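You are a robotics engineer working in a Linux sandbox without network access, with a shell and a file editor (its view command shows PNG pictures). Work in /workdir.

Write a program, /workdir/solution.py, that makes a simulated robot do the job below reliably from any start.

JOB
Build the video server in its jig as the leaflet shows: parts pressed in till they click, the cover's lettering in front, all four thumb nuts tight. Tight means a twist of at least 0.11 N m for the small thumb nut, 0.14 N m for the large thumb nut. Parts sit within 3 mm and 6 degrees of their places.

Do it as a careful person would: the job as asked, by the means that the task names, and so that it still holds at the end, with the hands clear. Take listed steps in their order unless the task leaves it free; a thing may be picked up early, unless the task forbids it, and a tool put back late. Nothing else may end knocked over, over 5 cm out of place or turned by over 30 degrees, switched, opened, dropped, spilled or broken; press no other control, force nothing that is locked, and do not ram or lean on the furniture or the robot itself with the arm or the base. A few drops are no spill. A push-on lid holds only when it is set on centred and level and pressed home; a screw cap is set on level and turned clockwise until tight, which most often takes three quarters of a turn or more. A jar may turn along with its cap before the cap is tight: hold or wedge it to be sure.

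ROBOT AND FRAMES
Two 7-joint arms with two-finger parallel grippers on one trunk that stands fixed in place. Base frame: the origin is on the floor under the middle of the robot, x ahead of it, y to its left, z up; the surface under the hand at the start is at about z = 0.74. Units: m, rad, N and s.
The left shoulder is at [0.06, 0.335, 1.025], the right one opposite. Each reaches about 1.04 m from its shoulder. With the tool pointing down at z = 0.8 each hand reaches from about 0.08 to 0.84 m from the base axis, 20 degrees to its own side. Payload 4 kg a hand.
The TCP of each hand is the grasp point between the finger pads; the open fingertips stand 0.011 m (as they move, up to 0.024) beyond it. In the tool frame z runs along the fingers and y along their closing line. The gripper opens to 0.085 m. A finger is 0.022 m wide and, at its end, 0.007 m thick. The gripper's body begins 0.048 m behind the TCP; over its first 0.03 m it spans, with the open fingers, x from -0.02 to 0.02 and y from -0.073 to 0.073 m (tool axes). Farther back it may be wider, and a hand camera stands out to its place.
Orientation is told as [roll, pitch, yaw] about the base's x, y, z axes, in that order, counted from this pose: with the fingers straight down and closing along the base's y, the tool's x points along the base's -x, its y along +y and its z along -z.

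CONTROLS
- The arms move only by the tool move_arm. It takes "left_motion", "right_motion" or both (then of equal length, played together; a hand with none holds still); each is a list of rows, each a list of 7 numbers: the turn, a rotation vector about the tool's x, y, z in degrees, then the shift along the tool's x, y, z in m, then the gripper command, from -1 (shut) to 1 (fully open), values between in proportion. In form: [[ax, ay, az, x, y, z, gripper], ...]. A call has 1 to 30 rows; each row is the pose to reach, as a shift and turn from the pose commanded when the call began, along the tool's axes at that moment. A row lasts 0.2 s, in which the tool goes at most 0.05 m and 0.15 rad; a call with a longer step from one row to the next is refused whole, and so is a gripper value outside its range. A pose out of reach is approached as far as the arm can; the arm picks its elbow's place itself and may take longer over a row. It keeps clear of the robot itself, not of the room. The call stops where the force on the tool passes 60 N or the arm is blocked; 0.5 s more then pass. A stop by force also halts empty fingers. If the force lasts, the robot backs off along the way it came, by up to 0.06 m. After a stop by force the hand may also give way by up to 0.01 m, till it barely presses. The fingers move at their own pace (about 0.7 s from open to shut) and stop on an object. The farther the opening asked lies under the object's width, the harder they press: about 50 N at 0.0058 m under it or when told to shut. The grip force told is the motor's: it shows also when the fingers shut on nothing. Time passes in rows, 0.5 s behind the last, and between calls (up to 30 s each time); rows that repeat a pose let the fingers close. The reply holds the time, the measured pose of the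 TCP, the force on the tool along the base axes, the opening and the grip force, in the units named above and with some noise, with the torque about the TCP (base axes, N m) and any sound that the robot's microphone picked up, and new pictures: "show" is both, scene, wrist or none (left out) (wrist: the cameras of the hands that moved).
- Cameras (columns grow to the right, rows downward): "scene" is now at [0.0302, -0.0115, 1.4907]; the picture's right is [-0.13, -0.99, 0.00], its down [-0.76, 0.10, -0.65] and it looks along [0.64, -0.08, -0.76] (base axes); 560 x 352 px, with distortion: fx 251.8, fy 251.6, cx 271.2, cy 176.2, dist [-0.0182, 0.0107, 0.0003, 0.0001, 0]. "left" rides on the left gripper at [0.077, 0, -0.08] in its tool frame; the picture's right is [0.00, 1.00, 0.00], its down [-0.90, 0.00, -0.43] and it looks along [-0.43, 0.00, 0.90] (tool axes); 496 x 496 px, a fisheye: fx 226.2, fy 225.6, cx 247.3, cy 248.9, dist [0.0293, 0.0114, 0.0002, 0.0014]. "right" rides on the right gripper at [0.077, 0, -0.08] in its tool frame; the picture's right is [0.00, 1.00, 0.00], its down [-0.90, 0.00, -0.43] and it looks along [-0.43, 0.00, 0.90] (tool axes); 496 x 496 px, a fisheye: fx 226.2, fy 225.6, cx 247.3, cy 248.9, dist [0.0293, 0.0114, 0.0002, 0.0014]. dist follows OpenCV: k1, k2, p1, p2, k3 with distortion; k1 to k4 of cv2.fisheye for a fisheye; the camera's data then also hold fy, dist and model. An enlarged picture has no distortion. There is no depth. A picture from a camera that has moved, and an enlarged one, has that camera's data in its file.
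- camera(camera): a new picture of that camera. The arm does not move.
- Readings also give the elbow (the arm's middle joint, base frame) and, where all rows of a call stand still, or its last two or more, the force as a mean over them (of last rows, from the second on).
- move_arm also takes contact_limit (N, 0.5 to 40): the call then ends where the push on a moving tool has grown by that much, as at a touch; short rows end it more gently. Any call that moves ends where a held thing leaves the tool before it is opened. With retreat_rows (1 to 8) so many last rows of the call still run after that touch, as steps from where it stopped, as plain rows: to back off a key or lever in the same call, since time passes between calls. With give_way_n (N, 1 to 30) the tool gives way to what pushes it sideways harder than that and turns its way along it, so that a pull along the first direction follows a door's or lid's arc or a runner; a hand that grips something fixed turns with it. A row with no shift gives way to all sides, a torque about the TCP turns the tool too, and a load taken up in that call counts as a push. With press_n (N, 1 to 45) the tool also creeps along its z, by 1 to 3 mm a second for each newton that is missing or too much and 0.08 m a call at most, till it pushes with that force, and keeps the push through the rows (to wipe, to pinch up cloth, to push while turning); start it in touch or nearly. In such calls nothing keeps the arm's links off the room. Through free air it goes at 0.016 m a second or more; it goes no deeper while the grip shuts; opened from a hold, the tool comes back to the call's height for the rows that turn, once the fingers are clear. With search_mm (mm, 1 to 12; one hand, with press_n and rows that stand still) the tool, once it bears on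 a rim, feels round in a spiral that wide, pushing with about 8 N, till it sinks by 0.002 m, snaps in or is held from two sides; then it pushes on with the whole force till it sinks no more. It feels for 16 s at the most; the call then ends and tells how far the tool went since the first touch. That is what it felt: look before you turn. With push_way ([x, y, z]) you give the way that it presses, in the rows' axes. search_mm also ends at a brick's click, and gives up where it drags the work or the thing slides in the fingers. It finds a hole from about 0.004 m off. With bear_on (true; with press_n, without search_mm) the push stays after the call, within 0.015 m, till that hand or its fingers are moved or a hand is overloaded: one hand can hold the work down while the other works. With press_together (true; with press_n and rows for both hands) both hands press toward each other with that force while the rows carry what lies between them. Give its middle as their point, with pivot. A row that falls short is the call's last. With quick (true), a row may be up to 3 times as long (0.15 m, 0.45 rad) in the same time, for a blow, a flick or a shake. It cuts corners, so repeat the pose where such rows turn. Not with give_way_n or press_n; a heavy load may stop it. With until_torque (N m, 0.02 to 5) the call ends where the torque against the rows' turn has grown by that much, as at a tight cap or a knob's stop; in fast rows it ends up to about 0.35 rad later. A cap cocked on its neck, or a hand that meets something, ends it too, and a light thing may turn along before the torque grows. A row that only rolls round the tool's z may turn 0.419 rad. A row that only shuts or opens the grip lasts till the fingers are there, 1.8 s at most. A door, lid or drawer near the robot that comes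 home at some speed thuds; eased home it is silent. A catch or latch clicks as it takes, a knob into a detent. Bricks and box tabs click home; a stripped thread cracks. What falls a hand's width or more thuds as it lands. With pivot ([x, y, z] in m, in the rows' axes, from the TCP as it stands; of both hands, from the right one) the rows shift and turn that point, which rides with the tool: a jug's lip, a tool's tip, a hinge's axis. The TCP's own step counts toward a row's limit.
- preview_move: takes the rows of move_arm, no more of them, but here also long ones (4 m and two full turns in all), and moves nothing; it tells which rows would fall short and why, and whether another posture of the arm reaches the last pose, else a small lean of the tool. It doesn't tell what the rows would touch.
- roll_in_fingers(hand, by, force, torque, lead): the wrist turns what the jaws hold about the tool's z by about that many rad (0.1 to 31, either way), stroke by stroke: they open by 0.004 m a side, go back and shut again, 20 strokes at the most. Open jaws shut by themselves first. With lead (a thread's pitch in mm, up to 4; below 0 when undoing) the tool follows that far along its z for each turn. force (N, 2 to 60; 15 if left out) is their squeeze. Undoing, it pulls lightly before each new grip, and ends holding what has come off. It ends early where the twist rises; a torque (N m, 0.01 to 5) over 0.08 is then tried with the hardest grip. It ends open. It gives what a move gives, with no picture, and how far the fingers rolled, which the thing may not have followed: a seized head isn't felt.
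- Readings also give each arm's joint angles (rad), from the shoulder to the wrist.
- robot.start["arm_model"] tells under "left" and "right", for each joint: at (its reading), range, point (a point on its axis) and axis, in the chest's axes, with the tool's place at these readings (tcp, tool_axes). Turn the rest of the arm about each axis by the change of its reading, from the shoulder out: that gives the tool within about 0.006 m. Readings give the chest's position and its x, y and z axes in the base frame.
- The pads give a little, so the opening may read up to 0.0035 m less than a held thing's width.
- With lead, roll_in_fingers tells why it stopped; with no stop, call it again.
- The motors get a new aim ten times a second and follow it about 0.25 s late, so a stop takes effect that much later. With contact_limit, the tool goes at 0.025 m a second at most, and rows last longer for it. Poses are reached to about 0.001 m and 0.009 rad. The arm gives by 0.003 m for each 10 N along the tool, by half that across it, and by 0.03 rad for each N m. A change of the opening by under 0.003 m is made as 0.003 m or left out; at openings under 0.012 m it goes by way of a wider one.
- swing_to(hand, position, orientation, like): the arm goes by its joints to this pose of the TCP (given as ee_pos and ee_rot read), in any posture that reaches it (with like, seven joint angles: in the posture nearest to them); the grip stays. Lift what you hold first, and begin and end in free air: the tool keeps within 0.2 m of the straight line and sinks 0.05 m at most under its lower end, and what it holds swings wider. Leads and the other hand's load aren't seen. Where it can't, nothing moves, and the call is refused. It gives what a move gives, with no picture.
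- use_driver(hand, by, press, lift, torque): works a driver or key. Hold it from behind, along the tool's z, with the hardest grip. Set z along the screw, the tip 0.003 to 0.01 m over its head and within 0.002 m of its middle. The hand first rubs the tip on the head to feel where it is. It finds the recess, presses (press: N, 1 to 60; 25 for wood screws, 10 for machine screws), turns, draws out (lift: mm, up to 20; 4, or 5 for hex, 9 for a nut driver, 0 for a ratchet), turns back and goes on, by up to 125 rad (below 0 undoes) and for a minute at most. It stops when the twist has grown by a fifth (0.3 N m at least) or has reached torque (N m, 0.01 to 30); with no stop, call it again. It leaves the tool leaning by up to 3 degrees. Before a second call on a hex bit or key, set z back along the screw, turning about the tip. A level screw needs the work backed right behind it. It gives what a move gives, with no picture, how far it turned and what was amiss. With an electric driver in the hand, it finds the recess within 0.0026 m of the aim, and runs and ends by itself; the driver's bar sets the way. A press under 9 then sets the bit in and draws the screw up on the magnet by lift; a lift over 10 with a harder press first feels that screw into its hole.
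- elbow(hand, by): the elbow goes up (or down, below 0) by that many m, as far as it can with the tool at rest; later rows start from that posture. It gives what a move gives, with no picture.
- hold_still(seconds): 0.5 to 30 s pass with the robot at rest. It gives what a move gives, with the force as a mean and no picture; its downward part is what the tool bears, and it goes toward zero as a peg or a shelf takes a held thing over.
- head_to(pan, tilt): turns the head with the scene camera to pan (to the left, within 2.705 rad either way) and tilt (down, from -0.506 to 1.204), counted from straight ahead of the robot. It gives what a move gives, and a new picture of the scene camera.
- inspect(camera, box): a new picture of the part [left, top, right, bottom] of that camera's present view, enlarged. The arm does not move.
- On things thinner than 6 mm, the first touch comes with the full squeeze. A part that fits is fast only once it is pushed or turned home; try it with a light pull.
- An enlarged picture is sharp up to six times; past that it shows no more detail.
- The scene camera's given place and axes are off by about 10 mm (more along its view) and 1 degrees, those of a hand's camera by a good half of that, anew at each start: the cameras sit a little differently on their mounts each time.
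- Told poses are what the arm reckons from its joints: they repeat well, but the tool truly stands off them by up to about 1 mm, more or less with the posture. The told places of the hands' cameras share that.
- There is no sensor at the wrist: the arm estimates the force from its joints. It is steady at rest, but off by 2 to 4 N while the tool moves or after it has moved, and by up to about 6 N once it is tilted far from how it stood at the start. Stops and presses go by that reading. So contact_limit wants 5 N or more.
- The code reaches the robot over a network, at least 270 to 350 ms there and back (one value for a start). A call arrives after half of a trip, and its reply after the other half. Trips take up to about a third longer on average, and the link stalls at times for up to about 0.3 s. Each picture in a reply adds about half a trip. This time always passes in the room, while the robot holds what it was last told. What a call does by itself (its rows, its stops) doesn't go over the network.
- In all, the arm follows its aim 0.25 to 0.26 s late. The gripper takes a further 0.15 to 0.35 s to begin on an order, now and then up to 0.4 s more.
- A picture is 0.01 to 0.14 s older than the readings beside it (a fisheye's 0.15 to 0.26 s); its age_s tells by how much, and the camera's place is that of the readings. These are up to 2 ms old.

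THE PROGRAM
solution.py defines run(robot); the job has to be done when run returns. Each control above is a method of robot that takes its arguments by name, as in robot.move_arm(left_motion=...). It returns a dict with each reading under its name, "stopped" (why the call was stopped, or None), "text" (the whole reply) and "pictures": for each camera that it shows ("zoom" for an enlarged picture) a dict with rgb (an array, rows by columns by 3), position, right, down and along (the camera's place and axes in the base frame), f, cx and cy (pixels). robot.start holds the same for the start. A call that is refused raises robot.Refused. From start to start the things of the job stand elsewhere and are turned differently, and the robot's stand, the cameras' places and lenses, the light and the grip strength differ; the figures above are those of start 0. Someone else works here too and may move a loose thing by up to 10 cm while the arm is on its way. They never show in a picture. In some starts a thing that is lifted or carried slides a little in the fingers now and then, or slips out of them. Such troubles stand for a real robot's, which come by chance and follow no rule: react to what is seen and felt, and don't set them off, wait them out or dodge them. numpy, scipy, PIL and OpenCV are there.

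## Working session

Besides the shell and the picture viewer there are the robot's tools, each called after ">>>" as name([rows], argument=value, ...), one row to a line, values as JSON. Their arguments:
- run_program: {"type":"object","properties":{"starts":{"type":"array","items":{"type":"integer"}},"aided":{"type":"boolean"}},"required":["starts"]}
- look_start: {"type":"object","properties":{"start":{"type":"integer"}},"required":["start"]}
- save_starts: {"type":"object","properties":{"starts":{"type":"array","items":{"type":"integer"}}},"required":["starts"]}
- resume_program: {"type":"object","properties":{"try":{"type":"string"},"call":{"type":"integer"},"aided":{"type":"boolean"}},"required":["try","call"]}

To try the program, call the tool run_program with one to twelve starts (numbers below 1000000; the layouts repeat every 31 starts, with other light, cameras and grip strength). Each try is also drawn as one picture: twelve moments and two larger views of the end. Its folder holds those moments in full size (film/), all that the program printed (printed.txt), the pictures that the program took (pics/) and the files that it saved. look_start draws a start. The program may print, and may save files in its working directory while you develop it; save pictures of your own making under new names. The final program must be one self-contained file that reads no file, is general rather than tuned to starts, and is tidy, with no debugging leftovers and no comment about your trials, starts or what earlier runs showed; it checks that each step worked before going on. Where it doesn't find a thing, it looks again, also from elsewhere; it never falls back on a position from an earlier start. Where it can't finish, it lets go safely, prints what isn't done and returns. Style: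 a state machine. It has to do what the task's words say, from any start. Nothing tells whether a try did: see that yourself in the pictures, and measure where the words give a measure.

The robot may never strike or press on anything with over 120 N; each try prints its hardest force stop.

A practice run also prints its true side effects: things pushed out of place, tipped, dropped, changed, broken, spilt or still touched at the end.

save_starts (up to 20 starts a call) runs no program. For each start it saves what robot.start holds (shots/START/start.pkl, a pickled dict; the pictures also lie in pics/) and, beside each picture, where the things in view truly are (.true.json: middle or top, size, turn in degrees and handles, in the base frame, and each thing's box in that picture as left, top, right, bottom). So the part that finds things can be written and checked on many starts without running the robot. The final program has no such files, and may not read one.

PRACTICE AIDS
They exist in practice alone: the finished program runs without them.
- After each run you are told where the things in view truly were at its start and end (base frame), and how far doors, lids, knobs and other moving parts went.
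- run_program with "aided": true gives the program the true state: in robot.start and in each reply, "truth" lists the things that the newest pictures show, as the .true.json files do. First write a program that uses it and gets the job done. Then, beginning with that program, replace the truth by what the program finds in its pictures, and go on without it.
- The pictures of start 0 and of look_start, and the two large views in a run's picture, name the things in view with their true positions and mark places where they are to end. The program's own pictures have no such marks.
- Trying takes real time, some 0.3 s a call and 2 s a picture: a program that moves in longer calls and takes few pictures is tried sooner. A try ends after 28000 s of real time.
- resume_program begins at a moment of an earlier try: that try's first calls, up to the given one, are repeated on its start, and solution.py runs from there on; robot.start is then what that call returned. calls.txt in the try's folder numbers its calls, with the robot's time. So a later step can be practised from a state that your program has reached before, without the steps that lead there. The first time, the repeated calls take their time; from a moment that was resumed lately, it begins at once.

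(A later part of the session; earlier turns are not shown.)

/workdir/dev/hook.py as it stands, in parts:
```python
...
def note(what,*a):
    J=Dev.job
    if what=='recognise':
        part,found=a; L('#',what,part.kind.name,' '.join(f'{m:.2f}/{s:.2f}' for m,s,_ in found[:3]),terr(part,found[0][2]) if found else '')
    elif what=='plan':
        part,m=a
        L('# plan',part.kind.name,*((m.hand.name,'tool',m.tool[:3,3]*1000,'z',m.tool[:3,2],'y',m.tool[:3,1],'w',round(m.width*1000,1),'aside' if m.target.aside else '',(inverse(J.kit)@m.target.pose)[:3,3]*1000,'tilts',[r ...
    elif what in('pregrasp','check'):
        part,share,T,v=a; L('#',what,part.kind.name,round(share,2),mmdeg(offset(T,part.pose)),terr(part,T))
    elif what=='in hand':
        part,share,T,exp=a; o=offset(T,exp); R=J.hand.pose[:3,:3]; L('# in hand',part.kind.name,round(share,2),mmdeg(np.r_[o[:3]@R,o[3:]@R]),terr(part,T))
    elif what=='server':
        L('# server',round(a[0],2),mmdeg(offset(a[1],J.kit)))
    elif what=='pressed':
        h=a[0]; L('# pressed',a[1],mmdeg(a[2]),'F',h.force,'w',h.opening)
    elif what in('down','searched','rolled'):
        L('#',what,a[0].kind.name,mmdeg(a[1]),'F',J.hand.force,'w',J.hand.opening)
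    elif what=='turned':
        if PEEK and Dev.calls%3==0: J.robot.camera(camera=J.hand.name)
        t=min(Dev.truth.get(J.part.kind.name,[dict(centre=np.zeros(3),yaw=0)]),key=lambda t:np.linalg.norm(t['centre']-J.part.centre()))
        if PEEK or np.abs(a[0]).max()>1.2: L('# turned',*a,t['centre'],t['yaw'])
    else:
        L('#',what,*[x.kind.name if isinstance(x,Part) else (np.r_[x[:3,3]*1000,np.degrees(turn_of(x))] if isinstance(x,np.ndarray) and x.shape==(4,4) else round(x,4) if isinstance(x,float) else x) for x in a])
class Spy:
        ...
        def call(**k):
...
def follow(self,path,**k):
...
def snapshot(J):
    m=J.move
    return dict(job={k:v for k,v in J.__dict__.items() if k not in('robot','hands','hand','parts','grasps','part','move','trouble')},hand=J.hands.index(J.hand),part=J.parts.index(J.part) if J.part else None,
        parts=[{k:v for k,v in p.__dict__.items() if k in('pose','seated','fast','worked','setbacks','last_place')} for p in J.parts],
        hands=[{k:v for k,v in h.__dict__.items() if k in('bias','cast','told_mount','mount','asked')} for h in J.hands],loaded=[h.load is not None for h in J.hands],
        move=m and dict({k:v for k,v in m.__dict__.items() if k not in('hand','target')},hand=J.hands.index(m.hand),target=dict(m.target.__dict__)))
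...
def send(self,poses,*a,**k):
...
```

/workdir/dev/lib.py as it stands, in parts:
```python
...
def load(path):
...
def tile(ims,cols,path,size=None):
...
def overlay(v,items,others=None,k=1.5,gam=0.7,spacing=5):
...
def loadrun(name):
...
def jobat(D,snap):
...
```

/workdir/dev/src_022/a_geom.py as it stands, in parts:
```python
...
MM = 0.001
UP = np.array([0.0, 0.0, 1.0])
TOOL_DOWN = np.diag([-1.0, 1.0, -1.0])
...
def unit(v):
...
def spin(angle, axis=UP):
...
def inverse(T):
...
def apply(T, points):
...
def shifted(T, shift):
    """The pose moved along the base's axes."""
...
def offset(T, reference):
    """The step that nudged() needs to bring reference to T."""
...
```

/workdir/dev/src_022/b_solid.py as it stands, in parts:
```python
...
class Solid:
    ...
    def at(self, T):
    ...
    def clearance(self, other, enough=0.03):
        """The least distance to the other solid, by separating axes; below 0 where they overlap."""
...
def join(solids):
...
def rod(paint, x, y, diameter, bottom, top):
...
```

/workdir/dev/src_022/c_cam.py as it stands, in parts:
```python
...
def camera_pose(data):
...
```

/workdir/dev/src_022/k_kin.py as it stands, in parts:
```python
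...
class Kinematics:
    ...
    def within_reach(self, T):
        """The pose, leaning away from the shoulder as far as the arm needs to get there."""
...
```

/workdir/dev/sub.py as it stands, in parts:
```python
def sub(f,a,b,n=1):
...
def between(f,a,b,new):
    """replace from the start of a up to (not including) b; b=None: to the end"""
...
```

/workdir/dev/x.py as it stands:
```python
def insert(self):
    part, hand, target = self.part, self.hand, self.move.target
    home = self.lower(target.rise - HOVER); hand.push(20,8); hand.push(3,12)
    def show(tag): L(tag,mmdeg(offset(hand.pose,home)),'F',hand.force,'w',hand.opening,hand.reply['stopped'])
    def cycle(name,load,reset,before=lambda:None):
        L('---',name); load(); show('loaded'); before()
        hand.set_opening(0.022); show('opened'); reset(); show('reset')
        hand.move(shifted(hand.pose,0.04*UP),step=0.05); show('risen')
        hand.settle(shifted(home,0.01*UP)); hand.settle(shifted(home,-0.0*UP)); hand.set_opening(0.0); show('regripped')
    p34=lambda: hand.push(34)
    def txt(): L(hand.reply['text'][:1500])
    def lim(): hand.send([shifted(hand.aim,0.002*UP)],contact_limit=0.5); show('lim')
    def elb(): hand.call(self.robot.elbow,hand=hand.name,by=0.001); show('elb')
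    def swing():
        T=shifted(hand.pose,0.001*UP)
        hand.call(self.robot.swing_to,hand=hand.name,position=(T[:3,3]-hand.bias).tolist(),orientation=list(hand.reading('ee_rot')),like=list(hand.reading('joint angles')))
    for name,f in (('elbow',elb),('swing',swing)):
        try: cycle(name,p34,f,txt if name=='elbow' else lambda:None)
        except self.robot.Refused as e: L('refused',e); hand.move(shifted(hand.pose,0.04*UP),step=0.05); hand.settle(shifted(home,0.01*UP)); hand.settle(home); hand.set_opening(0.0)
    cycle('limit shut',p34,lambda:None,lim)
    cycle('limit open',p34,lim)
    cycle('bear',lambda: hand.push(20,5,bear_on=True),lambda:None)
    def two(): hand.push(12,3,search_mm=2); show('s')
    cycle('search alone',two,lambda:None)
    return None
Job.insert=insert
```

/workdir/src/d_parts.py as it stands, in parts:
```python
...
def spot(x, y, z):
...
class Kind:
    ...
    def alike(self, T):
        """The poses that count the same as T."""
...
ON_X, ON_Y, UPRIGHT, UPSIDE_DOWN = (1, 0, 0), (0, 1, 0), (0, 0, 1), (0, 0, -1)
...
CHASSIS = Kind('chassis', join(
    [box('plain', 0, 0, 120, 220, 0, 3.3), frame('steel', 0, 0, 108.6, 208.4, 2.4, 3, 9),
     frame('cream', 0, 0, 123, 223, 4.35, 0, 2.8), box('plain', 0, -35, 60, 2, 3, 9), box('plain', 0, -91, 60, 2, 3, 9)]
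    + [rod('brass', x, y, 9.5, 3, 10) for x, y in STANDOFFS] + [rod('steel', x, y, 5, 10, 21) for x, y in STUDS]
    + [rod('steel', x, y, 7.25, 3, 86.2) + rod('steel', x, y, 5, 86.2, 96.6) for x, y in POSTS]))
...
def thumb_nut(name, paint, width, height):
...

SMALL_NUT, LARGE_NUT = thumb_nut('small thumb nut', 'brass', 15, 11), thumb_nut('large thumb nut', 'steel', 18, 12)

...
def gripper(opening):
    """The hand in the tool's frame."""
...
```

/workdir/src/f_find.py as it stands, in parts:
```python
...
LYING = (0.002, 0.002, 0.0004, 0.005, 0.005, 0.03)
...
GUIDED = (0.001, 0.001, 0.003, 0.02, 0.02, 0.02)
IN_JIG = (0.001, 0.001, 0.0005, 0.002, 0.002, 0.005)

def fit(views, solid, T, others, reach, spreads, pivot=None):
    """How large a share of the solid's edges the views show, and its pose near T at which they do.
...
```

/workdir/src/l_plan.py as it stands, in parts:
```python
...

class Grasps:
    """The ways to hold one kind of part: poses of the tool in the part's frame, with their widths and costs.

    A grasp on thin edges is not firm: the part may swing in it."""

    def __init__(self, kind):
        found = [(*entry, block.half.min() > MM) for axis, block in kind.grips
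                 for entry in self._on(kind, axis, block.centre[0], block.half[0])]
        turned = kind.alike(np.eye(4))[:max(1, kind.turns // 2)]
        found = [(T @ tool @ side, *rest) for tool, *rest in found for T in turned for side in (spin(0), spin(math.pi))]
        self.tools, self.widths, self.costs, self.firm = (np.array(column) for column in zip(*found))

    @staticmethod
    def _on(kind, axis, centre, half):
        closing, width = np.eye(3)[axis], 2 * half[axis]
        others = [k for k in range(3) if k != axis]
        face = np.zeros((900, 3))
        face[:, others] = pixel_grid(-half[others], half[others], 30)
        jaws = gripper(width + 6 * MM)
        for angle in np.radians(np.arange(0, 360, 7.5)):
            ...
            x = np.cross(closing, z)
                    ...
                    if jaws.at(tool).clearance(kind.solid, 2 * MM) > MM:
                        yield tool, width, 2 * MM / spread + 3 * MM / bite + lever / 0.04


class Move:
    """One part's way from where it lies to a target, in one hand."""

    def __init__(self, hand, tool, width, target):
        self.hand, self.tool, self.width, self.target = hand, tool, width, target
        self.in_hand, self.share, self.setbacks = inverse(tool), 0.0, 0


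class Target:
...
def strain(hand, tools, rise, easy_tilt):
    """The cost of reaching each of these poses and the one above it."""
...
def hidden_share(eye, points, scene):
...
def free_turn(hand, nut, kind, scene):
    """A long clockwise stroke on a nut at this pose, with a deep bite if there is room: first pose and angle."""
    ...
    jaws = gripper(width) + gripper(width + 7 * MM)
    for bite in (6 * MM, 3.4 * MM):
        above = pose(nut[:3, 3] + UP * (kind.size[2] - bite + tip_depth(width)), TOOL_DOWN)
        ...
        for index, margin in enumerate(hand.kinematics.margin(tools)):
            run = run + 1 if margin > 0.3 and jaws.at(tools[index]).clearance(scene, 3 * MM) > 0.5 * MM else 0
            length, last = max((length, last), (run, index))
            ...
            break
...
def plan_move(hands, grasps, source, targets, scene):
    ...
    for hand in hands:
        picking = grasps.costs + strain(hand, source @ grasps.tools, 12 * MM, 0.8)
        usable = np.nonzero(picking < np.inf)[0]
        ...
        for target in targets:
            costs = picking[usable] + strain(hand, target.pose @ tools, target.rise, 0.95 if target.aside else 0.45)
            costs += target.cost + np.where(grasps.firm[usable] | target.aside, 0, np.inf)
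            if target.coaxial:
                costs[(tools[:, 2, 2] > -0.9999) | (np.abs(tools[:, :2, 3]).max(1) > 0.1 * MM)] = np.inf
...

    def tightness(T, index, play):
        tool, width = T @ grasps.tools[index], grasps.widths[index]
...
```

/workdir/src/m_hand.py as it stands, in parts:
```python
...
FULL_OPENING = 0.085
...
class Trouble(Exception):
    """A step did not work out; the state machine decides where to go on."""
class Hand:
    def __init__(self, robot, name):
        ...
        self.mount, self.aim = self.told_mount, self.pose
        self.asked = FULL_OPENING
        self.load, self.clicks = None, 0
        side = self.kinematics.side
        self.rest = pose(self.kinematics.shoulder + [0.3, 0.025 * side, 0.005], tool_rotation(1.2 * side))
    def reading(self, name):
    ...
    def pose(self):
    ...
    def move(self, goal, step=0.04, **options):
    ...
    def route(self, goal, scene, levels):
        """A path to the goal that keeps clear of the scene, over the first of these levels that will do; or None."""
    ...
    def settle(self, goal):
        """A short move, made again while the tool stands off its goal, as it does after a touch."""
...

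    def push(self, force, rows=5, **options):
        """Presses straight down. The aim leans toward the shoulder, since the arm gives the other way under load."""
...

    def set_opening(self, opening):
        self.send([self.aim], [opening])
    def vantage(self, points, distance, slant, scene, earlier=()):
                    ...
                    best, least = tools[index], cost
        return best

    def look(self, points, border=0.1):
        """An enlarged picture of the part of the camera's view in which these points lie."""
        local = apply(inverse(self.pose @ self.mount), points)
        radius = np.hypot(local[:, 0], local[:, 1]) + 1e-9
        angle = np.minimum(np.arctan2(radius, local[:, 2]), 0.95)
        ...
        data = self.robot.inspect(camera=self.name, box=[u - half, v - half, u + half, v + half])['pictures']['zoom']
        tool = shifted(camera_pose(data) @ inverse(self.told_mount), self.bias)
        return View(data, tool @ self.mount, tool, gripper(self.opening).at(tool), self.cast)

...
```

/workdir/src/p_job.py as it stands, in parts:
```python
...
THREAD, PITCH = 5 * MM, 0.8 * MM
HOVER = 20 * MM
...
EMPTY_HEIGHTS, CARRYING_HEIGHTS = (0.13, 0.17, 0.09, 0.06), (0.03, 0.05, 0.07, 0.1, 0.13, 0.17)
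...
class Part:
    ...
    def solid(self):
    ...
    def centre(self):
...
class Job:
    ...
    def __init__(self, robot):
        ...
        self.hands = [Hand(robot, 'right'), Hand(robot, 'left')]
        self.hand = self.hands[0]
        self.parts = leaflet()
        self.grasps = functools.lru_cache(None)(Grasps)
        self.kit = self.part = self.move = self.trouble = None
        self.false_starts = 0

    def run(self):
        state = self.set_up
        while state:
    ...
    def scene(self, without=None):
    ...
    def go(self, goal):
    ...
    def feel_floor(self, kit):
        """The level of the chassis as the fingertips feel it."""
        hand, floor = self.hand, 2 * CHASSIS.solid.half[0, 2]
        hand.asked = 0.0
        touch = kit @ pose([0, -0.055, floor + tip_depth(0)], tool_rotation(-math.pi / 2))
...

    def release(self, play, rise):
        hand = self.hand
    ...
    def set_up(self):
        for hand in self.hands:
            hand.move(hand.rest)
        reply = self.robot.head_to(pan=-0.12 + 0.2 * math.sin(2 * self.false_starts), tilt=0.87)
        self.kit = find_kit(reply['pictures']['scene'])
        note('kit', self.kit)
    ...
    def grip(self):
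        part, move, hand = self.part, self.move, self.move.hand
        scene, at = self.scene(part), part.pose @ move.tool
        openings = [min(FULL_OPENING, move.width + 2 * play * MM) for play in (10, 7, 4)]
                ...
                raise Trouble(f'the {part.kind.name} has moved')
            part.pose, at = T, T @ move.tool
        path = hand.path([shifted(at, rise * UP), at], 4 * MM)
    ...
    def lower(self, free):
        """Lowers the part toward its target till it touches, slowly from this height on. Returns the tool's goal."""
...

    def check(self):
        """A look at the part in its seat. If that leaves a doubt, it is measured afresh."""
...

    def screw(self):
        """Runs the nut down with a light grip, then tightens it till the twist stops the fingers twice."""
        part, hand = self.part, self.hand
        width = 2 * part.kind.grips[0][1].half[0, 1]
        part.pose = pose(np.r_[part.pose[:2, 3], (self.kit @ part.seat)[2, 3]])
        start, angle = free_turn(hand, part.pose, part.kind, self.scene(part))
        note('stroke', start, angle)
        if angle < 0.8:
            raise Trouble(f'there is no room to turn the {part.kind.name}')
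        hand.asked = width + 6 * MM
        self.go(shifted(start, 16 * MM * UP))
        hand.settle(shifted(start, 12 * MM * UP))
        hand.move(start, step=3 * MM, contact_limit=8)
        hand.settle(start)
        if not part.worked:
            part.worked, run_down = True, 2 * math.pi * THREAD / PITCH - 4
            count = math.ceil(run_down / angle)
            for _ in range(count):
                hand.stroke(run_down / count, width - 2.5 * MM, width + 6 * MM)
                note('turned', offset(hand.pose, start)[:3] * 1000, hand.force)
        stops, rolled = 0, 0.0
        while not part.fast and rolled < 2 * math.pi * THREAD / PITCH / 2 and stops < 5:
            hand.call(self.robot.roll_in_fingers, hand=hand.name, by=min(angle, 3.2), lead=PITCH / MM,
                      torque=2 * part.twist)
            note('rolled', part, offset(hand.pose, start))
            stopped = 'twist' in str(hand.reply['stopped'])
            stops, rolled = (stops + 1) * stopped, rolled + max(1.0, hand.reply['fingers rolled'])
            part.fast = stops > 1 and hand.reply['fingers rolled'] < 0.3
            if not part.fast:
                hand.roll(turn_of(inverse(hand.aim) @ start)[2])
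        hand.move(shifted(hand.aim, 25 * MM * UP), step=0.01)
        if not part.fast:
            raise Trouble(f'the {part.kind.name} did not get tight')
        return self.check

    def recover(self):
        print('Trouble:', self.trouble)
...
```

```bash
cd /workdir && ls shots | sort -n | tr '\n' ' '; cat tab.py | head -20; python - <<'E'
import json,glob,numpy as np
for s in range(20):
    T={}
    for f in glob.glob(f'/workdir/shots/{s}/**/*.true.json',recursive=True):
        d=json.load(open(f)); d=d if isinstance(d,list) else d.get('things',d)
        for t in d: T.setdefault(t['name'],t)
    def g(n):
        t=T.get(n)
        if not t: return '-'
        c=t.get('centre',t.get('middle')); return f"{c[0]*1000:.0f},{c[1]*1000:.0f},{c[2]*1000:.0f} y{t['yaw']:.0f} t{t.get('tilt',0):.0f}"
    print(s,'|',g('server chassis'),'|',g('server cover'),'|',g('memory module'),'|',g('small disk'),'|',g('disk cage'))
E
```

```text
0 1 2 3 4 5 6 7 8 9 10 11 12 13 14 15 16 17 18 19 import json,glob,collections
T=collections.defaultdict(list)
for s in sorted(int(x.split('/')[1]) for x in glob.glob('shots/*')):
    seen={}
    for c in ('scene','left','right'):
        for t in json.load(open(f'shots/{s}/pics/000_{c}.true.json'))['things']:
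            seen[(t['name'],tuple(t['centre']))]=t
    for k,t in seen.items(): T[t['name']].append((s,t))
for n,l in T.items():
    print(n)
    for s,t in l: print('  ',s,t['centre'],t['size'],t['yaw'],t['tilt'],t['foot_top_z'],{k:v for k,v in t.items() if k not in('name','centre','size','yaw','tilt','foot_top_z','box')})
0 | 580,-70,797 y-90 t0 | 740,165,804 y-90 t0 | 635,110,763 y-90 t0 | 735,-330,783 y-90 t0 | 751,-252,763 y117 t0
1 | 580,-70,797 y-90 t0 | 740,165,804 y-90 t0 | 635,110,763 y-90 t0 | 735,-330,783 y-90 t0 | 730,-250,763 y-90 t0
2 | 580,-70,797 y-90 t0 | 740,165,804 y-90 t0 | 635,110,763 y-90 t0 | 735,-330,783 y-90 t0 | 730,-250,763 y-90 t0
3 | 580,-70,797 y-90 t0 | 740,165,804 y-90 t0 | 635,110,763 y-90 t0 | 735,-330,783 y-90 t0 | 711,-238,763 y-67 t0
4 | 580,-120,797 y-90 t0 | 740,115,804 y-90 t0 | 635,60,763 y-90 t0 | 735,-380,783 y-90 t0 | 730,-300,763 y-90 t0
5 | 580,-70,797 y-90 t0 | 740,165,804 y-90 t0 | 635,110,763 y-90 t0 | 735,-330,783 y-90 t0 | 716,-253,763 y172 t0
6 | 580,-70,797 y-90 t0 | 740,165,804 y-90 t0 | 635,110,763 y-90 t0 | 735,-330,783 y-90 t0 | 743,-266,763 y-71 t0
7 | 580,-70,797 y-90 t0 | 740,165,804 y-90 t0 | 635,110,763 y-90 t0 | 735,-330,783 y-90 t0 | 730,-250,763 y-90 t0
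8 | 580,-70,797 y-90 t0 | 740,165,804 y-90 t0 | 635,110,763 y-90 t0 | 735,-330,783 y-90 t0 | 707,-259,763 y-83 t0
9 | 580,-70,797 y-90 t0 | 740,165,804 y-90 t0 | 635,110,763 y-90 t0 | 735,-330,783 y-90 t0 | 730,-250,763 y-90 t0
10 | 580,-70,797 y-90 t0 | 740,165,804 y-90 t0 | 635,110,763 y-90 t0 | 735,-330,783 y-90 t0 | 730,-250,763 y-90 t0
11 | 580,-70,797 y-90 t0 | 740,165,804 y-90 t0 | 635,110,763 y-90 t0 | 735,-330,783 y-90 t0 | 730,-250,763 y-90 t0
12 | 580,-70,797 y-90 t0 | 740,165,804 y-90 t0 | 635,110,763 y-90 t0 | 735,-330,783 y-90 t0 | 730,-250,763 y-90 t0
13 | 580,-70,797 y-90 t0 | 740,165,804 y-90 t0 | 635,110,763 y-90 t0 | 735,-330,783 y-90 t0 | 730,-250,763 y-90 t0
14 | 580,-70,797 y-90 t0 | 740,165,804 y-90 t0 | 635,110,763 y-90 t0 | 735,-330,783 y-90 t0 | 730,-250,763 y-90 t0
15 | 580,-70,797 y-90 t0 | 740,165,804 y-90 t0 | 635,110,763 y-90 t0 | 735,-330,783 y-90 t0 | 730,-250,763 y-90 t0
16 | 580,-70,797 y-90 t0 | 740,165,804 y-90 t0 | 635,110,763 y-90 t0 | 735,-330,783 y-90 t0 | 730,-250,763 y-90 t0
17 | 580,-70,797 y-90 t0 | 740,165,804 y-90 t0 | 635,110,763 y-90 t0 | 735,-330,783 y-90 t0 | 730,-250,763 y-90 t0
18 | 580,-70,797 y-90 t0 | 740,165,804 y-90 t0 | 635,110,763 y-90 t0 | 735,-330,783 y-90 t0 | 763,-171,763 y-1 t0
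19 | 580,-70,797 y-90 t0 | 740,165,804 y-90 t0 | 635,110,763 y-90 t0 | 735,-330,783 y-90 t0 | 730,-250,763 y-90 t0
```

```bash
cd /workdir && cat > dev/t.py <<'E'
exec(open('/workdir/dev/lib.py').read())
np.set_printoptions(precision=2)
V,D=loadrun('023_start0')
def nut(d,top,h,paint): return join([rod(paint,0,0,d,2.5,h-0.6),rod(paint,0,0,top,h-0.6,h),rod(paint,0,0,10,0,2.5),rod('hole',0,0,5,-0.05,h+0.05)])
ims=[]
for i,v in enumerate(V):
    if v.state=='grip':
        J=jobat(D,v.o['snap']); p=J.part
        if p.kind in (LARGE_NUT,SMALL_NUT):
            vs=V[i-2:i+1]; w,h,paint=(18,12,'steel') if p.kind is LARGE_NUT else (15,11,'brass')
            print(v.call,p.kind.name,[x.state for x in vs],p.pose[:3,3]*1000,J.kit[2,3])
            for hh in (h-1,h,h+1):
                print('  h',hh,[ (round(w+d,2),round(fit(vs,nut(w+d,w+d-1.4,hh,paint),pose(np.r_[p.pose[:2,3],0.7487]),J.scene(p),2*MM,(0.003,0.003,0.0002,0.001,0.001,0.001))[0],2)) for d in (0.5,0.85,1.2,1.5,1.8,2.1)])
            if p.kind is LARGE_NUT:
                s,T=fit([v],p.kind.solid,p.pose,J.scene(p),3*MM,LYING)
                ims+=[v.rgb,overlay(v,[(p.kind.solid,T)],None,1.0)]
tile(ims[:4],2,'/workdir/v/a.png',450)
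E
python dev/t.py
```

```text
76 small thumb nut ['locate', 'locate', 'grip'] [594.13 115.94 748.56] 0.7492903849707668
  h 10 [(15.5, 0.79), (15.85, 0.78), (16.2, 0.76), (16.5, 0.74), (16.8, 0.72), (17.1, 0.7)]
  h 11 [(15.5, 0.83), (15.85, 0.83), (16.2, 0.82), (16.5, 0.81), (16.8, 0.8), (17.1, 0.77)]
  h 12 [(15.5, 0.77), (15.85, 0.78), (16.2, 0.79), (16.5, 0.79), (16.8, 0.79), (17.1, 0.79)]
115 small thumb nut ['locate', 'locate', 'grip'] [581.44  79.64 749.1 ] 0.7492360391573856
  h 10 [(15.5, 0.84), (15.85, 0.83), (16.2, 0.81), (16.5, 0.79), (16.8, 0.77), (17.1, 0.75)]
  h 11 [(15.5, 0.87), (15.85, 0.87), (16.2, 0.87), (16.5, 0.86), (16.8, 0.84), (17.1, 0.82)]
  h 12 [(15.5, 0.83), (15.85, 0.83), (16.2, 0.84), (16.5, 0.84), (16.8, 0.84), (17.1, 0.84)]
414 large thumb nut ['locate', 'locate', 'grip'] [ 602.   -275.69  747.69] 0.7489657843869165
  h 11 [(18.5, 0.75), (18.85, 0.76), (19.2, 0.75), (19.5, 0.75), (19.8, 0.74), (20.1, 0.73)]
  h 12 [(18.5, 0.75), (18.85, 0.76), (19.2, 0.76), (19.5, 0.76), (19.8, 0.76), (20.1, 0.76)]
  h 13 [(18.5, 0.74), (18.85, 0.74), (19.2, 0.75), (19.5, 0.75), (19.8, 0.75), (20.1, 0.75)]
453 large thumb nut ['locate', 'locate', 'grip'] [ 602.47 -226.26  748.08] 0.7478291140305798
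  h 11 [(18.5, 0.78), (18.85, 0.78), (19.2, 0.77), (19.5, 0.76), (19.8, 0.75), (20.1, 0.72)]
  h 12 [(18.5, 0.77), (18.85, 0.78), (19.2, 0.79), (19.5, 0.79), (19.8, 0.79), (20.1, 0.79)]
  h 13 [(18.5, 0.75), (18.85, 0.75), (19.2, 0.75), (19.5, 0.76), (19.8, 0.76), (20.1, 0.76)]
```

View /workdir/v/a.png

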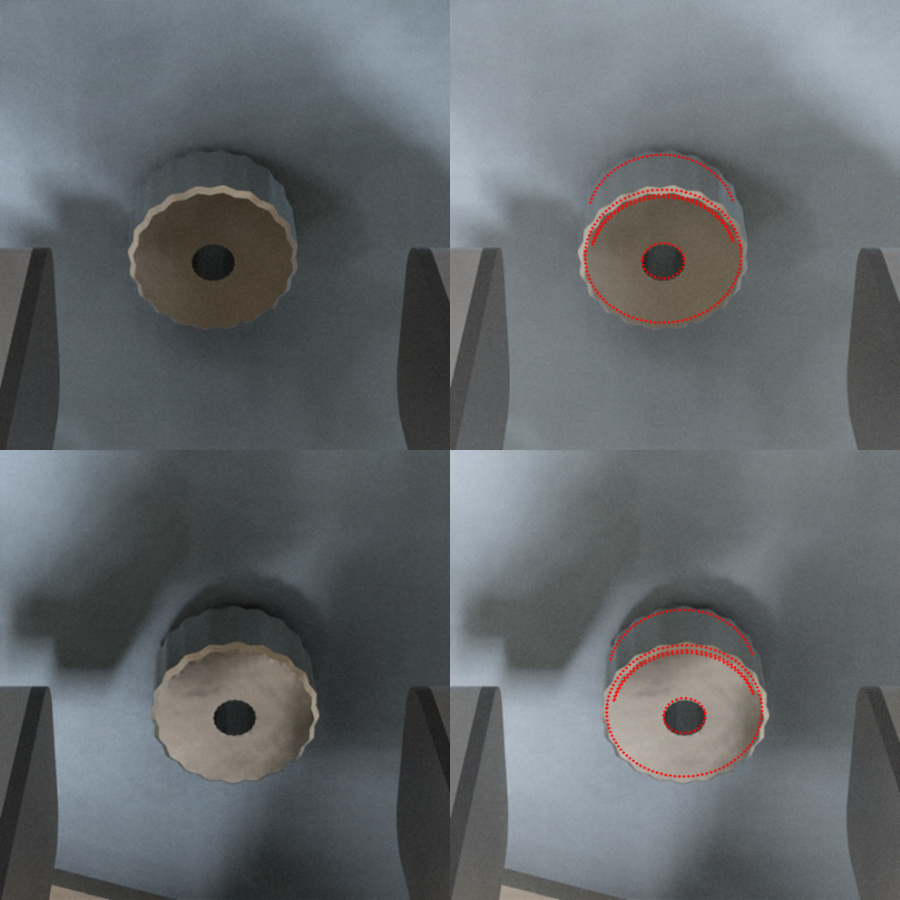

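```bash
cd /workdir && cat dev/sub.py && cp -r src dev/src_027 && cat > dev/p.py <<'E'
exec(open('/workdir/dev/sub.py').read())
sub('d_parts',"thumb_nut('large thumb nut', 'steel', 18, 12)","thumb_nut('large thumb nut', 'steel', 18.6, 12)")
sub('f_find',"IN_JIG = (0.001, 0.001, 0.0005, 0.002, 0.002, 0.005)","IN_JIG = (0.001, 0.001, 1e-5, 1e-4, 1e-4, 0.005)")
# hand
sub('m_hand','''        self.asked = FULL_OPENING
        self.load, self.clicks = None, 0
''','''        self.asked, self.posture = FULL_OPENING, self.reading('joint angles')
        self.load, self.clicks = None, 0
''')
between('m_hand','    def push(self','    def set_opening','''    def swing(self, goal, like):
        """Goes to the goal by the joints, in the posture nearest to like."""
        orientation = Rotation.from_matrix(goal[:3, :3] @ TOOL_DOWN).as_euler('xyz')
        self.call(self.robot.swing_to, hand=self.name, position=(goal[:3, 3] - self.bias).tolist(),
                  orientation=orientation.tolist(), like=list(like))

    def unwind(self):
        """Rises and swings back to rest, into the posture for which the reach is reckoned."""
        self.move(self.kinematics.within_reach(shifted(self.aim, max(0.0, self.rest[2, 3] - self.aim[2, 3]) * UP)))
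        self.swing(self.rest, self.posture)

    def push(self, force, rows=5, **options):
        """Presses straight down. The aim leans toward the shoulder, since the arm gives the other way under load."""
        way = unit(0.2 * unit((self.kinematics.shoulder - self.aim[:3, 3]) * [1, 1, 0]) - UP)
        self.send([self.aim] * rows, press_n=force, push_way=(way @ self.aim[:3, :3]).tolist(), **options)

    def ease_off(self):
        """A press leaves the commanded pose deep in the work. This brings it back to where the tool stands."""
        try:
            self.swing(self.pose, self.reading('joint angles'))
        except self.robot.Refused:
            self.push(3, 12)

    def click_in(self, forces):
        """Presses harder and harder till something clicks or slides, then eases off. Returns whether it clicked."""
        clicks, start = self.clicks, self.pose
        for force in forces:
            self.push(force)
            note('pressed', self, force, offset(self.pose, start))
            if self.clicks > clicks or (start - self.pose)[2, 3] > 7 * MM:
                break
        self.ease_off()
        note('pressed', self, 0, offset(self.pose, start))
        return self.clicks > clicks

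    def stroke(self, start, angle, tight, wide):
        """Shuts the fingers at the start, rolls by the angle, opens them and rolls back."""
        rolls = [start @ spin(a) for a in np.linspace(0, angle, math.ceil(abs(angle) / 0.41) + 1)]
        self.send(rolls + rolls[::-1], [tight] * len(rolls) + [wide] * len(rolls))

''')
sub('m_hand','''        """An enlarged picture of the part of the camera's view in which these points lie."""
''','''        """An enlarged picture of the part of the camera's view in which these points lie."""
        self.call(self.robot.hold_still, seconds=0.5)
''')
sub('m_hand','''        tool = shifted(camera_pose(data) @ inverse(self.told_mount), self.bias)
''','''        tool = pose(self.pose[:3, 3], (camera_pose(data) @ inverse(self.told_mount))[:3, :3])
''')
# planner
between('l_plan','class Grasps','    @staticmethod','''class Grasps:
    """The ways to hold one kind of part: poses of the tool in the part's frame, with their widths and costs.

    A thin part that stands loosely may be picked with the tool leaning: the fingers tip it over to themselves."""

    def __init__(self, kind):
        found = [entry for axis, block in kind.grips for entry in self._on(kind, axis, block.centre[0], block.half[0])]
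        turned = kind.alike(np.eye(4))[:max(1, kind.turns // 2)]
        tools = [(T @ tool @ side, *rest) for tool, *rest in found for T in turned for side in (spin(0), spin(math.pi))]
        found = [(spot(0, 0, 4) @ spin(lean, ON_Y) @ spot(0, 0, -4) @ tool, tool, width, cost + 5 * abs(lean))
                 for tool, width, cost in tools for lean in ((0, -0.1, 0.1) if width < 4 * MM else (0,))]
        self.picks, self.tools, self.widths, self.costs = (np.array(column) for column in zip(*found))

''')
sub('l_plan',"yield tool, width, 2 * MM / spread + 3 * MM / bite + lever / 0.04","yield tool, width, 2 * MM / spread + 3 * MM / bite + lever / 0.04 + 2 * (half.min() < MM)")
sub('l_plan','''    def __init__(self, hand, tool, width, target):
        self.hand, self.tool, self.width, self.target = hand, tool, width, target
        self.in_hand, self.share, self.setbacks = inverse(tool), 0.0, 0''','''    def __init__(self, hand, grasps, index, target):
        self.hand, self.pick, self.width, self.target = hand, grasps.picks[index], grasps.widths[index], target
        self.in_hand, self.share, self.setbacks = inverse(grasps.tools[index]), 0.0, 0''')
sub('l_plan',"strain(hand, source @ grasps.tools, 12 * MM, 0.8)","strain(hand, source @ grasps.picks, 12 * MM, 0.8)")
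sub('l_plan','''            costs = picking[usable] + strain(hand, target.pose @ tools, target.rise, 0.95 if target.aside else 0.45)
            costs += target.cost + np.where(grasps.firm[usable] | target.aside, 0, np.inf)
''','''            placing = strain(hand, target.pose @ tools, target.rise, 0.95 if target.aside else 0.45)
            costs = picking[usable] + placing + target.cost
''')
between('l_plan','    def tightness','    return best','''    def tightness(tool, width, play):
        room = join([gripper(width), gripper(width + 2 * play)]).at(tool).clearance(scene, 8 * MM)
        return np.inf if room < 1.2 * MM else 1.2 * MM / room

    best, least, at_source = None, np.inf, {}
    for cost, index, hand, target in sorted(options, key=lambda option: option[0]):
        if cost + 0.3 >= least:
            break
        if index not in at_source:
            pick = source @ grasps.picks[index]
            hidden = hidden_share(apply(pick, hand.mount[:3, 3]) + 0.025 * UP, source[None, :3, 3] + 0.01 * UP, scene)
            at_source[index] = tightness(pick, grasps.widths[index], 4 * MM) + 0.6 * hidden
        if cost + at_source[index] < least:
            cost += at_source[index] + tightness(target.pose @ grasps.tools[index], grasps.widths[index], 3 * MM)
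            if cost < least:
                best, least = Move(hand, grasps, index, target), cost
''')
sub('l_plan',"for bite in (6 * MM, 3.4 * MM):","for bite in (7.5 * MM, 3.9 * MM):")
sub('l_plan',"clearance(scene, 3 * MM) > 0.5 * MM else 0","clearance(scene, 3 * MM) > 0.3 * MM else 0")
# job
sub('p_job','''        hand = self.hand
        scene, heights = (self.scene(self.part), CARRYING_HEIGHTS) if hand.load else (self.scene(), EMPTY_HEIGHTS)
        path = hand.route(goal, scene, self.kit[2, 3] + np.array(heights))
        if path is None:
            raise Trouble('there is no clear way for the hand')
        if not hand.follow(path):
            raise Trouble(f'the hand did not get through: {hand.reply["stopped"]}')
''','''        """Moves the hand to the goal. If its wrist is bent backward, or a joint runs out, it unwinds on the way."""
        hand = self.hand
        scene, heights = (self.scene(self.part), CARRYING_HEIGHTS) if hand.load else (self.scene(), EMPTY_HEIGHTS)
        for unwind in (hand.reading('joint angles')[5] < 0 and not hand.load, True):
            if unwind:
                hand.unwind()
            path = hand.route(goal, scene, self.kit[2, 3] + np.array(heights))
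            if path is None:
                raise Trouble('there is no clear way for the hand')
            if hand.follow(path):
                return
            if hand.reply['stopped']:
                break
        raise Trouble(f'the hand did not get through: {hand.reply["stopped"] or "out of reach"}')
''')
sub('p_job','''        """The level of the chassis as the fingertips feel it."""
        hand, floor = self.hand, 2 * CHASSIS.solid.half[0, 2]
''','''        """The level of the chassis as the fingertips feel it. After a touch they stand a little over its floor."""
        hand, floor = self.hand, 2 * CHASSIS.solid.half[0, 2] + 0.5 * MM
''')
sub('p_job','''            hand.move(hand.rest)
        reply''','''            hand.move(hand.rest)
            hand.posture = hand.reading('joint angles')
        reply''')
sub('p_job',"scene, at = self.scene(part), part.pose @ move.tool","scene, at = self.scene(part), part.pose @ move.pick")
sub('p_job',"part.pose, at = T, T @ move.tool","part.pose, at = T, T @ move.pick")
between('p_job','    def insert(self','    def check(self','''    def insert(self):
        """Lowers the part into its guide, feeling round if it meets the rim, and presses it as the grip allows."""
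        part, hand, target = self.part, self.hand, self.move.target
        home = self.lower(target.rise - HOVER)
        level = home[2, 3] - (THREAD if part.twist else 0.0)
        first = height = hand.pose[2, 3] - level
        guided = height < part.catch
        if not guided:
            hand.push(12, 3, search_mm=2.5 + 1.5 * min(1, self.move.setbacks + part.setbacks))
            note('searched', part, offset(hand.pose, home))
            height = hand.pose[2, 3] - level
            guided = height < part.catch + (MM if hand.reply['stopped'] or first - height > MM else 0.0)
            hand.ease_off()
        hold = min(45, hand.reading('grasp_force'))
        if part.clicks and height < part.catch + 2 * MM:
            part.fast = hand.click_in([force for force in (14, 24, 34) if force < hold - 4] + [hold])
        elif not part.twist:
            part.fast = height < part.catch
        if not (guided or part.fast):
            raise Trouble(f'the {part.kind.name} does not go into its place')
        part.pose, part.worked = target.pose, False
        self.release(2.5 * MM, 25 * MM)
        return self.check

''')
between('p_job','    def screw(self','    def recover(self','''    def screw(self):
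        """Runs the nut down with a light grip, then tightens it till the twist stops the fingers twice running."""
        part, hand = self.part, self.hand
        width, whole = 2 * part.kind.grips[0][1].half[0, 1], 2 * math.pi * THREAD / PITCH
        part.pose = pose(np.r_[part.pose[:2, 3], (self.kit @ part.seat)[2, 3]])
        start, angle = free_turn(hand, part.pose, part.kind, self.scene(part))
        note('stroke', start, angle)
        if angle < 0.8:
            raise Trouble(f'there is no room to turn the {part.kind.name}')
        hand.asked = width + 6 * MM
        self.go(shifted(start, 16 * MM * UP))
        self.straddle(start)
        if not part.worked:
            part.worked, count = True, math.ceil((whole - 3) / angle)
            for _ in range(count):
                hand.stroke(start, (whole - 3) / count, width - 2.5 * MM, width + 6 * MM)
                note('turned', offset(hand.pose, start)[:3] * 1000, hand.force)
                if hand.reply['stopped']:
                    break
        stops = misses = 0
        for _ in range(math.ceil(whole / min(angle, 2.5))):
            hand.asked = width + 6 * MM
            self.straddle(shifted(start, -0.4 * MM * misses * UP))
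            hand.call(self.robot.roll_in_fingers, hand=hand.name, by=min(angle, 2.5), lead=PITCH / MM,
                      torque=2 * part.twist)
            note('rolled', part, offset(hand.pose, start))
            stops, misses = (stops + 1) * ('twist' in str(hand.reply['stopped'])), misses + (hand.opening < width)
            part.fast = stops > 1 and hand.reply['fingers rolled'] < 0.9
            if part.fast or misses > 2 or stops > 3:
                break
        hand.move(shifted(hand.pose, 25 * MM * UP))
        if not part.fast:
            raise Trouble(f'the {part.kind.name} did not get tight')
        return self.check

''')
sub('p_job','''    def release(self, play, rise):''','''    def straddle(self, start):
        """Brings the open fingers to both sides of a nut, from above unless they are there already."""
        hand = self.hand
        if hand.opening < hand.asked - 3 * MM or hand.pose[2, 3] > start[2, 3] + 4 * MM:
            hand.move(shifted(hand.pose, max(0.0, (start - hand.pose)[2, 3] + 12 * MM) * UP))
            hand.set_opening(hand.asked)
            hand.settle(shifted(start, 12 * MM * UP))
            if not hand.move(shifted(start, MM * UP), step=3 * MM, contact_limit=8):
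                raise Trouble(f'the fingers met something beside the {self.part.kind.name}')
        hand.settle(start)

    def release(self, play, rise):''')
E
python dev/p.py && sed -i "s/m.tool\[:3,3\]\*1000,'z',m.tool\[:3,2\],'y',m.tool\[:3,1\]/m.pick[:3,3]*1000,'z',m.pick[:3,2],'y',m.pick[:3,1]/; s/-(T@m.tool)\[2,2\]/-(T@m.pick)[2,2]/; s/'told_mount','mount','asked')/'told_mount','mount','asked','posture')/" dev/hook.py && grep -c 'm.pick' dev/hook.py
```

```text
def sub(f,a,b,n=1):
    f='/workdir/'+f; s=open(f).read(); assert a in s,(f,a); open(f,'w').write(s.replace(a,b) if n==0 else s.replace(a,b,n))
def between(f,a,b,new):
    """replace from the start of a up to (not including) b; b=None: to the end"""
    f='/workdir/'+f; s=open(f).read(); i=s.index(a); j=len(s) if b is None else s.index(b,i+1); open(f,'w').write(s[:i]+new+s[j:])Traceback (most recent call last):
  File "/workdir/dev/p.py", line 2, in <module>
    sub('d_parts',"thumb_nut('large thumb nut', 'steel', 18, 12)","thumb_nut('large thumb nut', 'steel', 18.6, 12)")
    ~~~^^^^^^^^^^^^^^^^^^^^^^^^^^^^^^^^^^^^^^^^^^^^^^^^^^^^^^^^^^^^^^^^^^^^^^^^^^^^^^^^^^^^^^^^^^^^^^^^^^^^^^^^^^^^^
  File "<string>", line 2, in sub
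FileNotFoundError: [Errno 2] No such file or directory: '/workdir/d_parts'
```

```bash
cd /workdir && ls -la . src dev && cat dev/sub.py && wc -l src/*.py dev/p.py
```

```text
.:
total 144
drwxr-xr-x  9 agent agent   4096 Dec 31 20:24 .
drwxr-xr-x 22 root  root    4096 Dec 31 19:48 ..
drwxr-xr-x  4 agent agent   4096 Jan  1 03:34 dev
drwxr-xr-x  2 agent agent   4096 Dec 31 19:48 pics
drwxr-xr-x 43 agent agent   4096 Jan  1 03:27 runs
drwxr-xr-x 22 agent agent   4096 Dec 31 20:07 shots
-rw-r--r--  1 agent agent 105172 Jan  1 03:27 solution.py
drwxr-xr-x  2 agent agent   4096 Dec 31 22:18 src
drwxr-xr-x  3 agent agent   4096 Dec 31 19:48 start0
-rw-r--r--  1 agent agent    588 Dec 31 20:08 tab.py
drwxr-xr-x  2 agent agent   4096 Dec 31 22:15 v

dev:
total 3484
drwxr-xr-x 4 agent agent    4096 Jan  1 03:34 .
drwxr-xr-x 9 agent agent    4096 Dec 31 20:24 ..
-rw-r--r-- 1 agent agent     256 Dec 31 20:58 D19l.npy
-rw-r--r-- 1 agent agent     256 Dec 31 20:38 D19r.npy
-rw-r--r-- 1 agent agent     256 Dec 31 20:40 D19r2.npy
-rw-r--r-- 1 agent agent    2679 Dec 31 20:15 base.py
-rw-r--r-- 1 agent agent     845 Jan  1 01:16 build.py
-rw-r--r-- 1 agent agent    1792 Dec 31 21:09 c1.py
-rw-r--r-- 1 agent agent    7039 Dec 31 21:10 cal10.pkl
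-rw-r--r-- 1 agent agent     176 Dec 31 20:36 cal19r.npy
-rw-r--r-- 1 agent agent    1579 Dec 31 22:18 d1.py
-rw-r--r-- 1 agent agent    1313 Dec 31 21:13 d2.py
-rw-r--r-- 1 agent agent    1446 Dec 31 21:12 d3.py
-rw-r--r-- 1 agent agent    1030 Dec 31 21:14 d4.py
-rw-r--r-- 1 agent agent    2091 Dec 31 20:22 e1.py
-rw-r--r-- 1 agent agent    3205 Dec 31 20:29 e2.py
-rw-r--r-- 1 agent agent    2044 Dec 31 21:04 e3.py
-rw-r--r-- 1 agent agent    1100 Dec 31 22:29 e4.py
-rw-r--r-- 1 agent agent    6001 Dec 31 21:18 found10.pkl
-rw-r--r-- 1 agent agent    2335 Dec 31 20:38 g1.py
-rw-r--r-- 1 agent agent    3624 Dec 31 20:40 g2.py
-rw-r--r-- 1 agent agent    1986 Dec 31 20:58 g3.py
-rw-r--r-- 1 agent agent    1218 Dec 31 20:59 g4.py
-rw-r--r-- 1 agent agent     571 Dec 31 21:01 g5.py
-rw-r--r-- 1 agent agent   22624 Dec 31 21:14 gt10.pkl
-rw-r--r-- 1 agent agent    7310 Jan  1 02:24 hook.py
-rwxr-xr-x 1 agent agent     193 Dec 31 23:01 lg
-rw-r--r-- 1 agent agent    5604 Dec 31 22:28 lib.py
-rw-r--r-- 1 agent agent     779 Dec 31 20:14 mont.py
-rw-r--r-- 1 agent agent   12513 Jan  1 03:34 p.py
drwxr-xr-x 2 agent agent    4096 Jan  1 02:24 src_022
drwxr-xr-x 2 agent agent    4096 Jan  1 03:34 src_027
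-rw-r--r-- 1 agent agent     381 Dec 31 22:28 sub.py
-rw-r--r-- 1 agent agent    1044 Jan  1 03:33 t.py
-rw-r--r-- 1 agent agent 3367475 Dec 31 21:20 tones.pkl
-rw-r--r-- 1 agent agent    1683 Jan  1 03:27 x.py
-rw-r--r-- 1 agent agent      10 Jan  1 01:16 x1.py

src:
total 112
drwxr-xr-x 2 agent agent  4096 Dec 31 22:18 .
drwxr-xr-x 9 agent agent  4096 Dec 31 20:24 ..
-rw-r--r-- 1 agent agent  2563 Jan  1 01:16 a_geom.py
-rw-r--r-- 1 agent agent  6861 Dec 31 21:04 b_solid.py
-rw-r--r-- 1 agent agent  1648 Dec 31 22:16 c_cam.py
-rw-r--r-- 1 agent agent  8413 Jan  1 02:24 d_parts.py
-rw-r--r-- 1 agent agent  7400 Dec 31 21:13 e_fit.py
-rw-r--r-- 1 agent agent 15752 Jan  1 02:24 f_find.py
-rw-r--r-- 1 agent agent  3092 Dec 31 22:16 k_kin.py
-rw-r--r-- 1 agent agent  8155 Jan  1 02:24 l_plan.py
-rw-r--r-- 1 agent agent 10054 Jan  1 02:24 m_hand.py
-rw-r--r-- 1 agent agent  3394 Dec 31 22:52 n_setup.py
-rw-r--r-- 1 agent agent 21902 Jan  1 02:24 p_job.py
def sub(f,a,b,n=1):
    f='/workdir/'+f; s=open(f).read(); assert a in s,(f,a); open(f,'w').write(s.replace(a,b) if n==0 else s.replace(a,b,n))
def between(f,a,b,new):
    """replace from the start of a up to (not including) b; b=None: to the end"""
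    f='/workdir/'+f; s=open(f).read(); i=s.index(a); j=len(s) if b is None else s.index(b,i+1); open(f,'w').write(s[:i]+new+s[j:])
    95 src/a_geom.py
   129 src/b_solid.py
    39 src/c_cam.py
   153 src/d_parts.py
   133 src/e_fit.py
   299 src/f_find.py
    63 src/k_kin.py
   156 src/l_plan.py
   199 src/m_hand.py
    63 src/n_setup.py
   451 src/p_job.py
   210 dev/p.py
  1990 total
```

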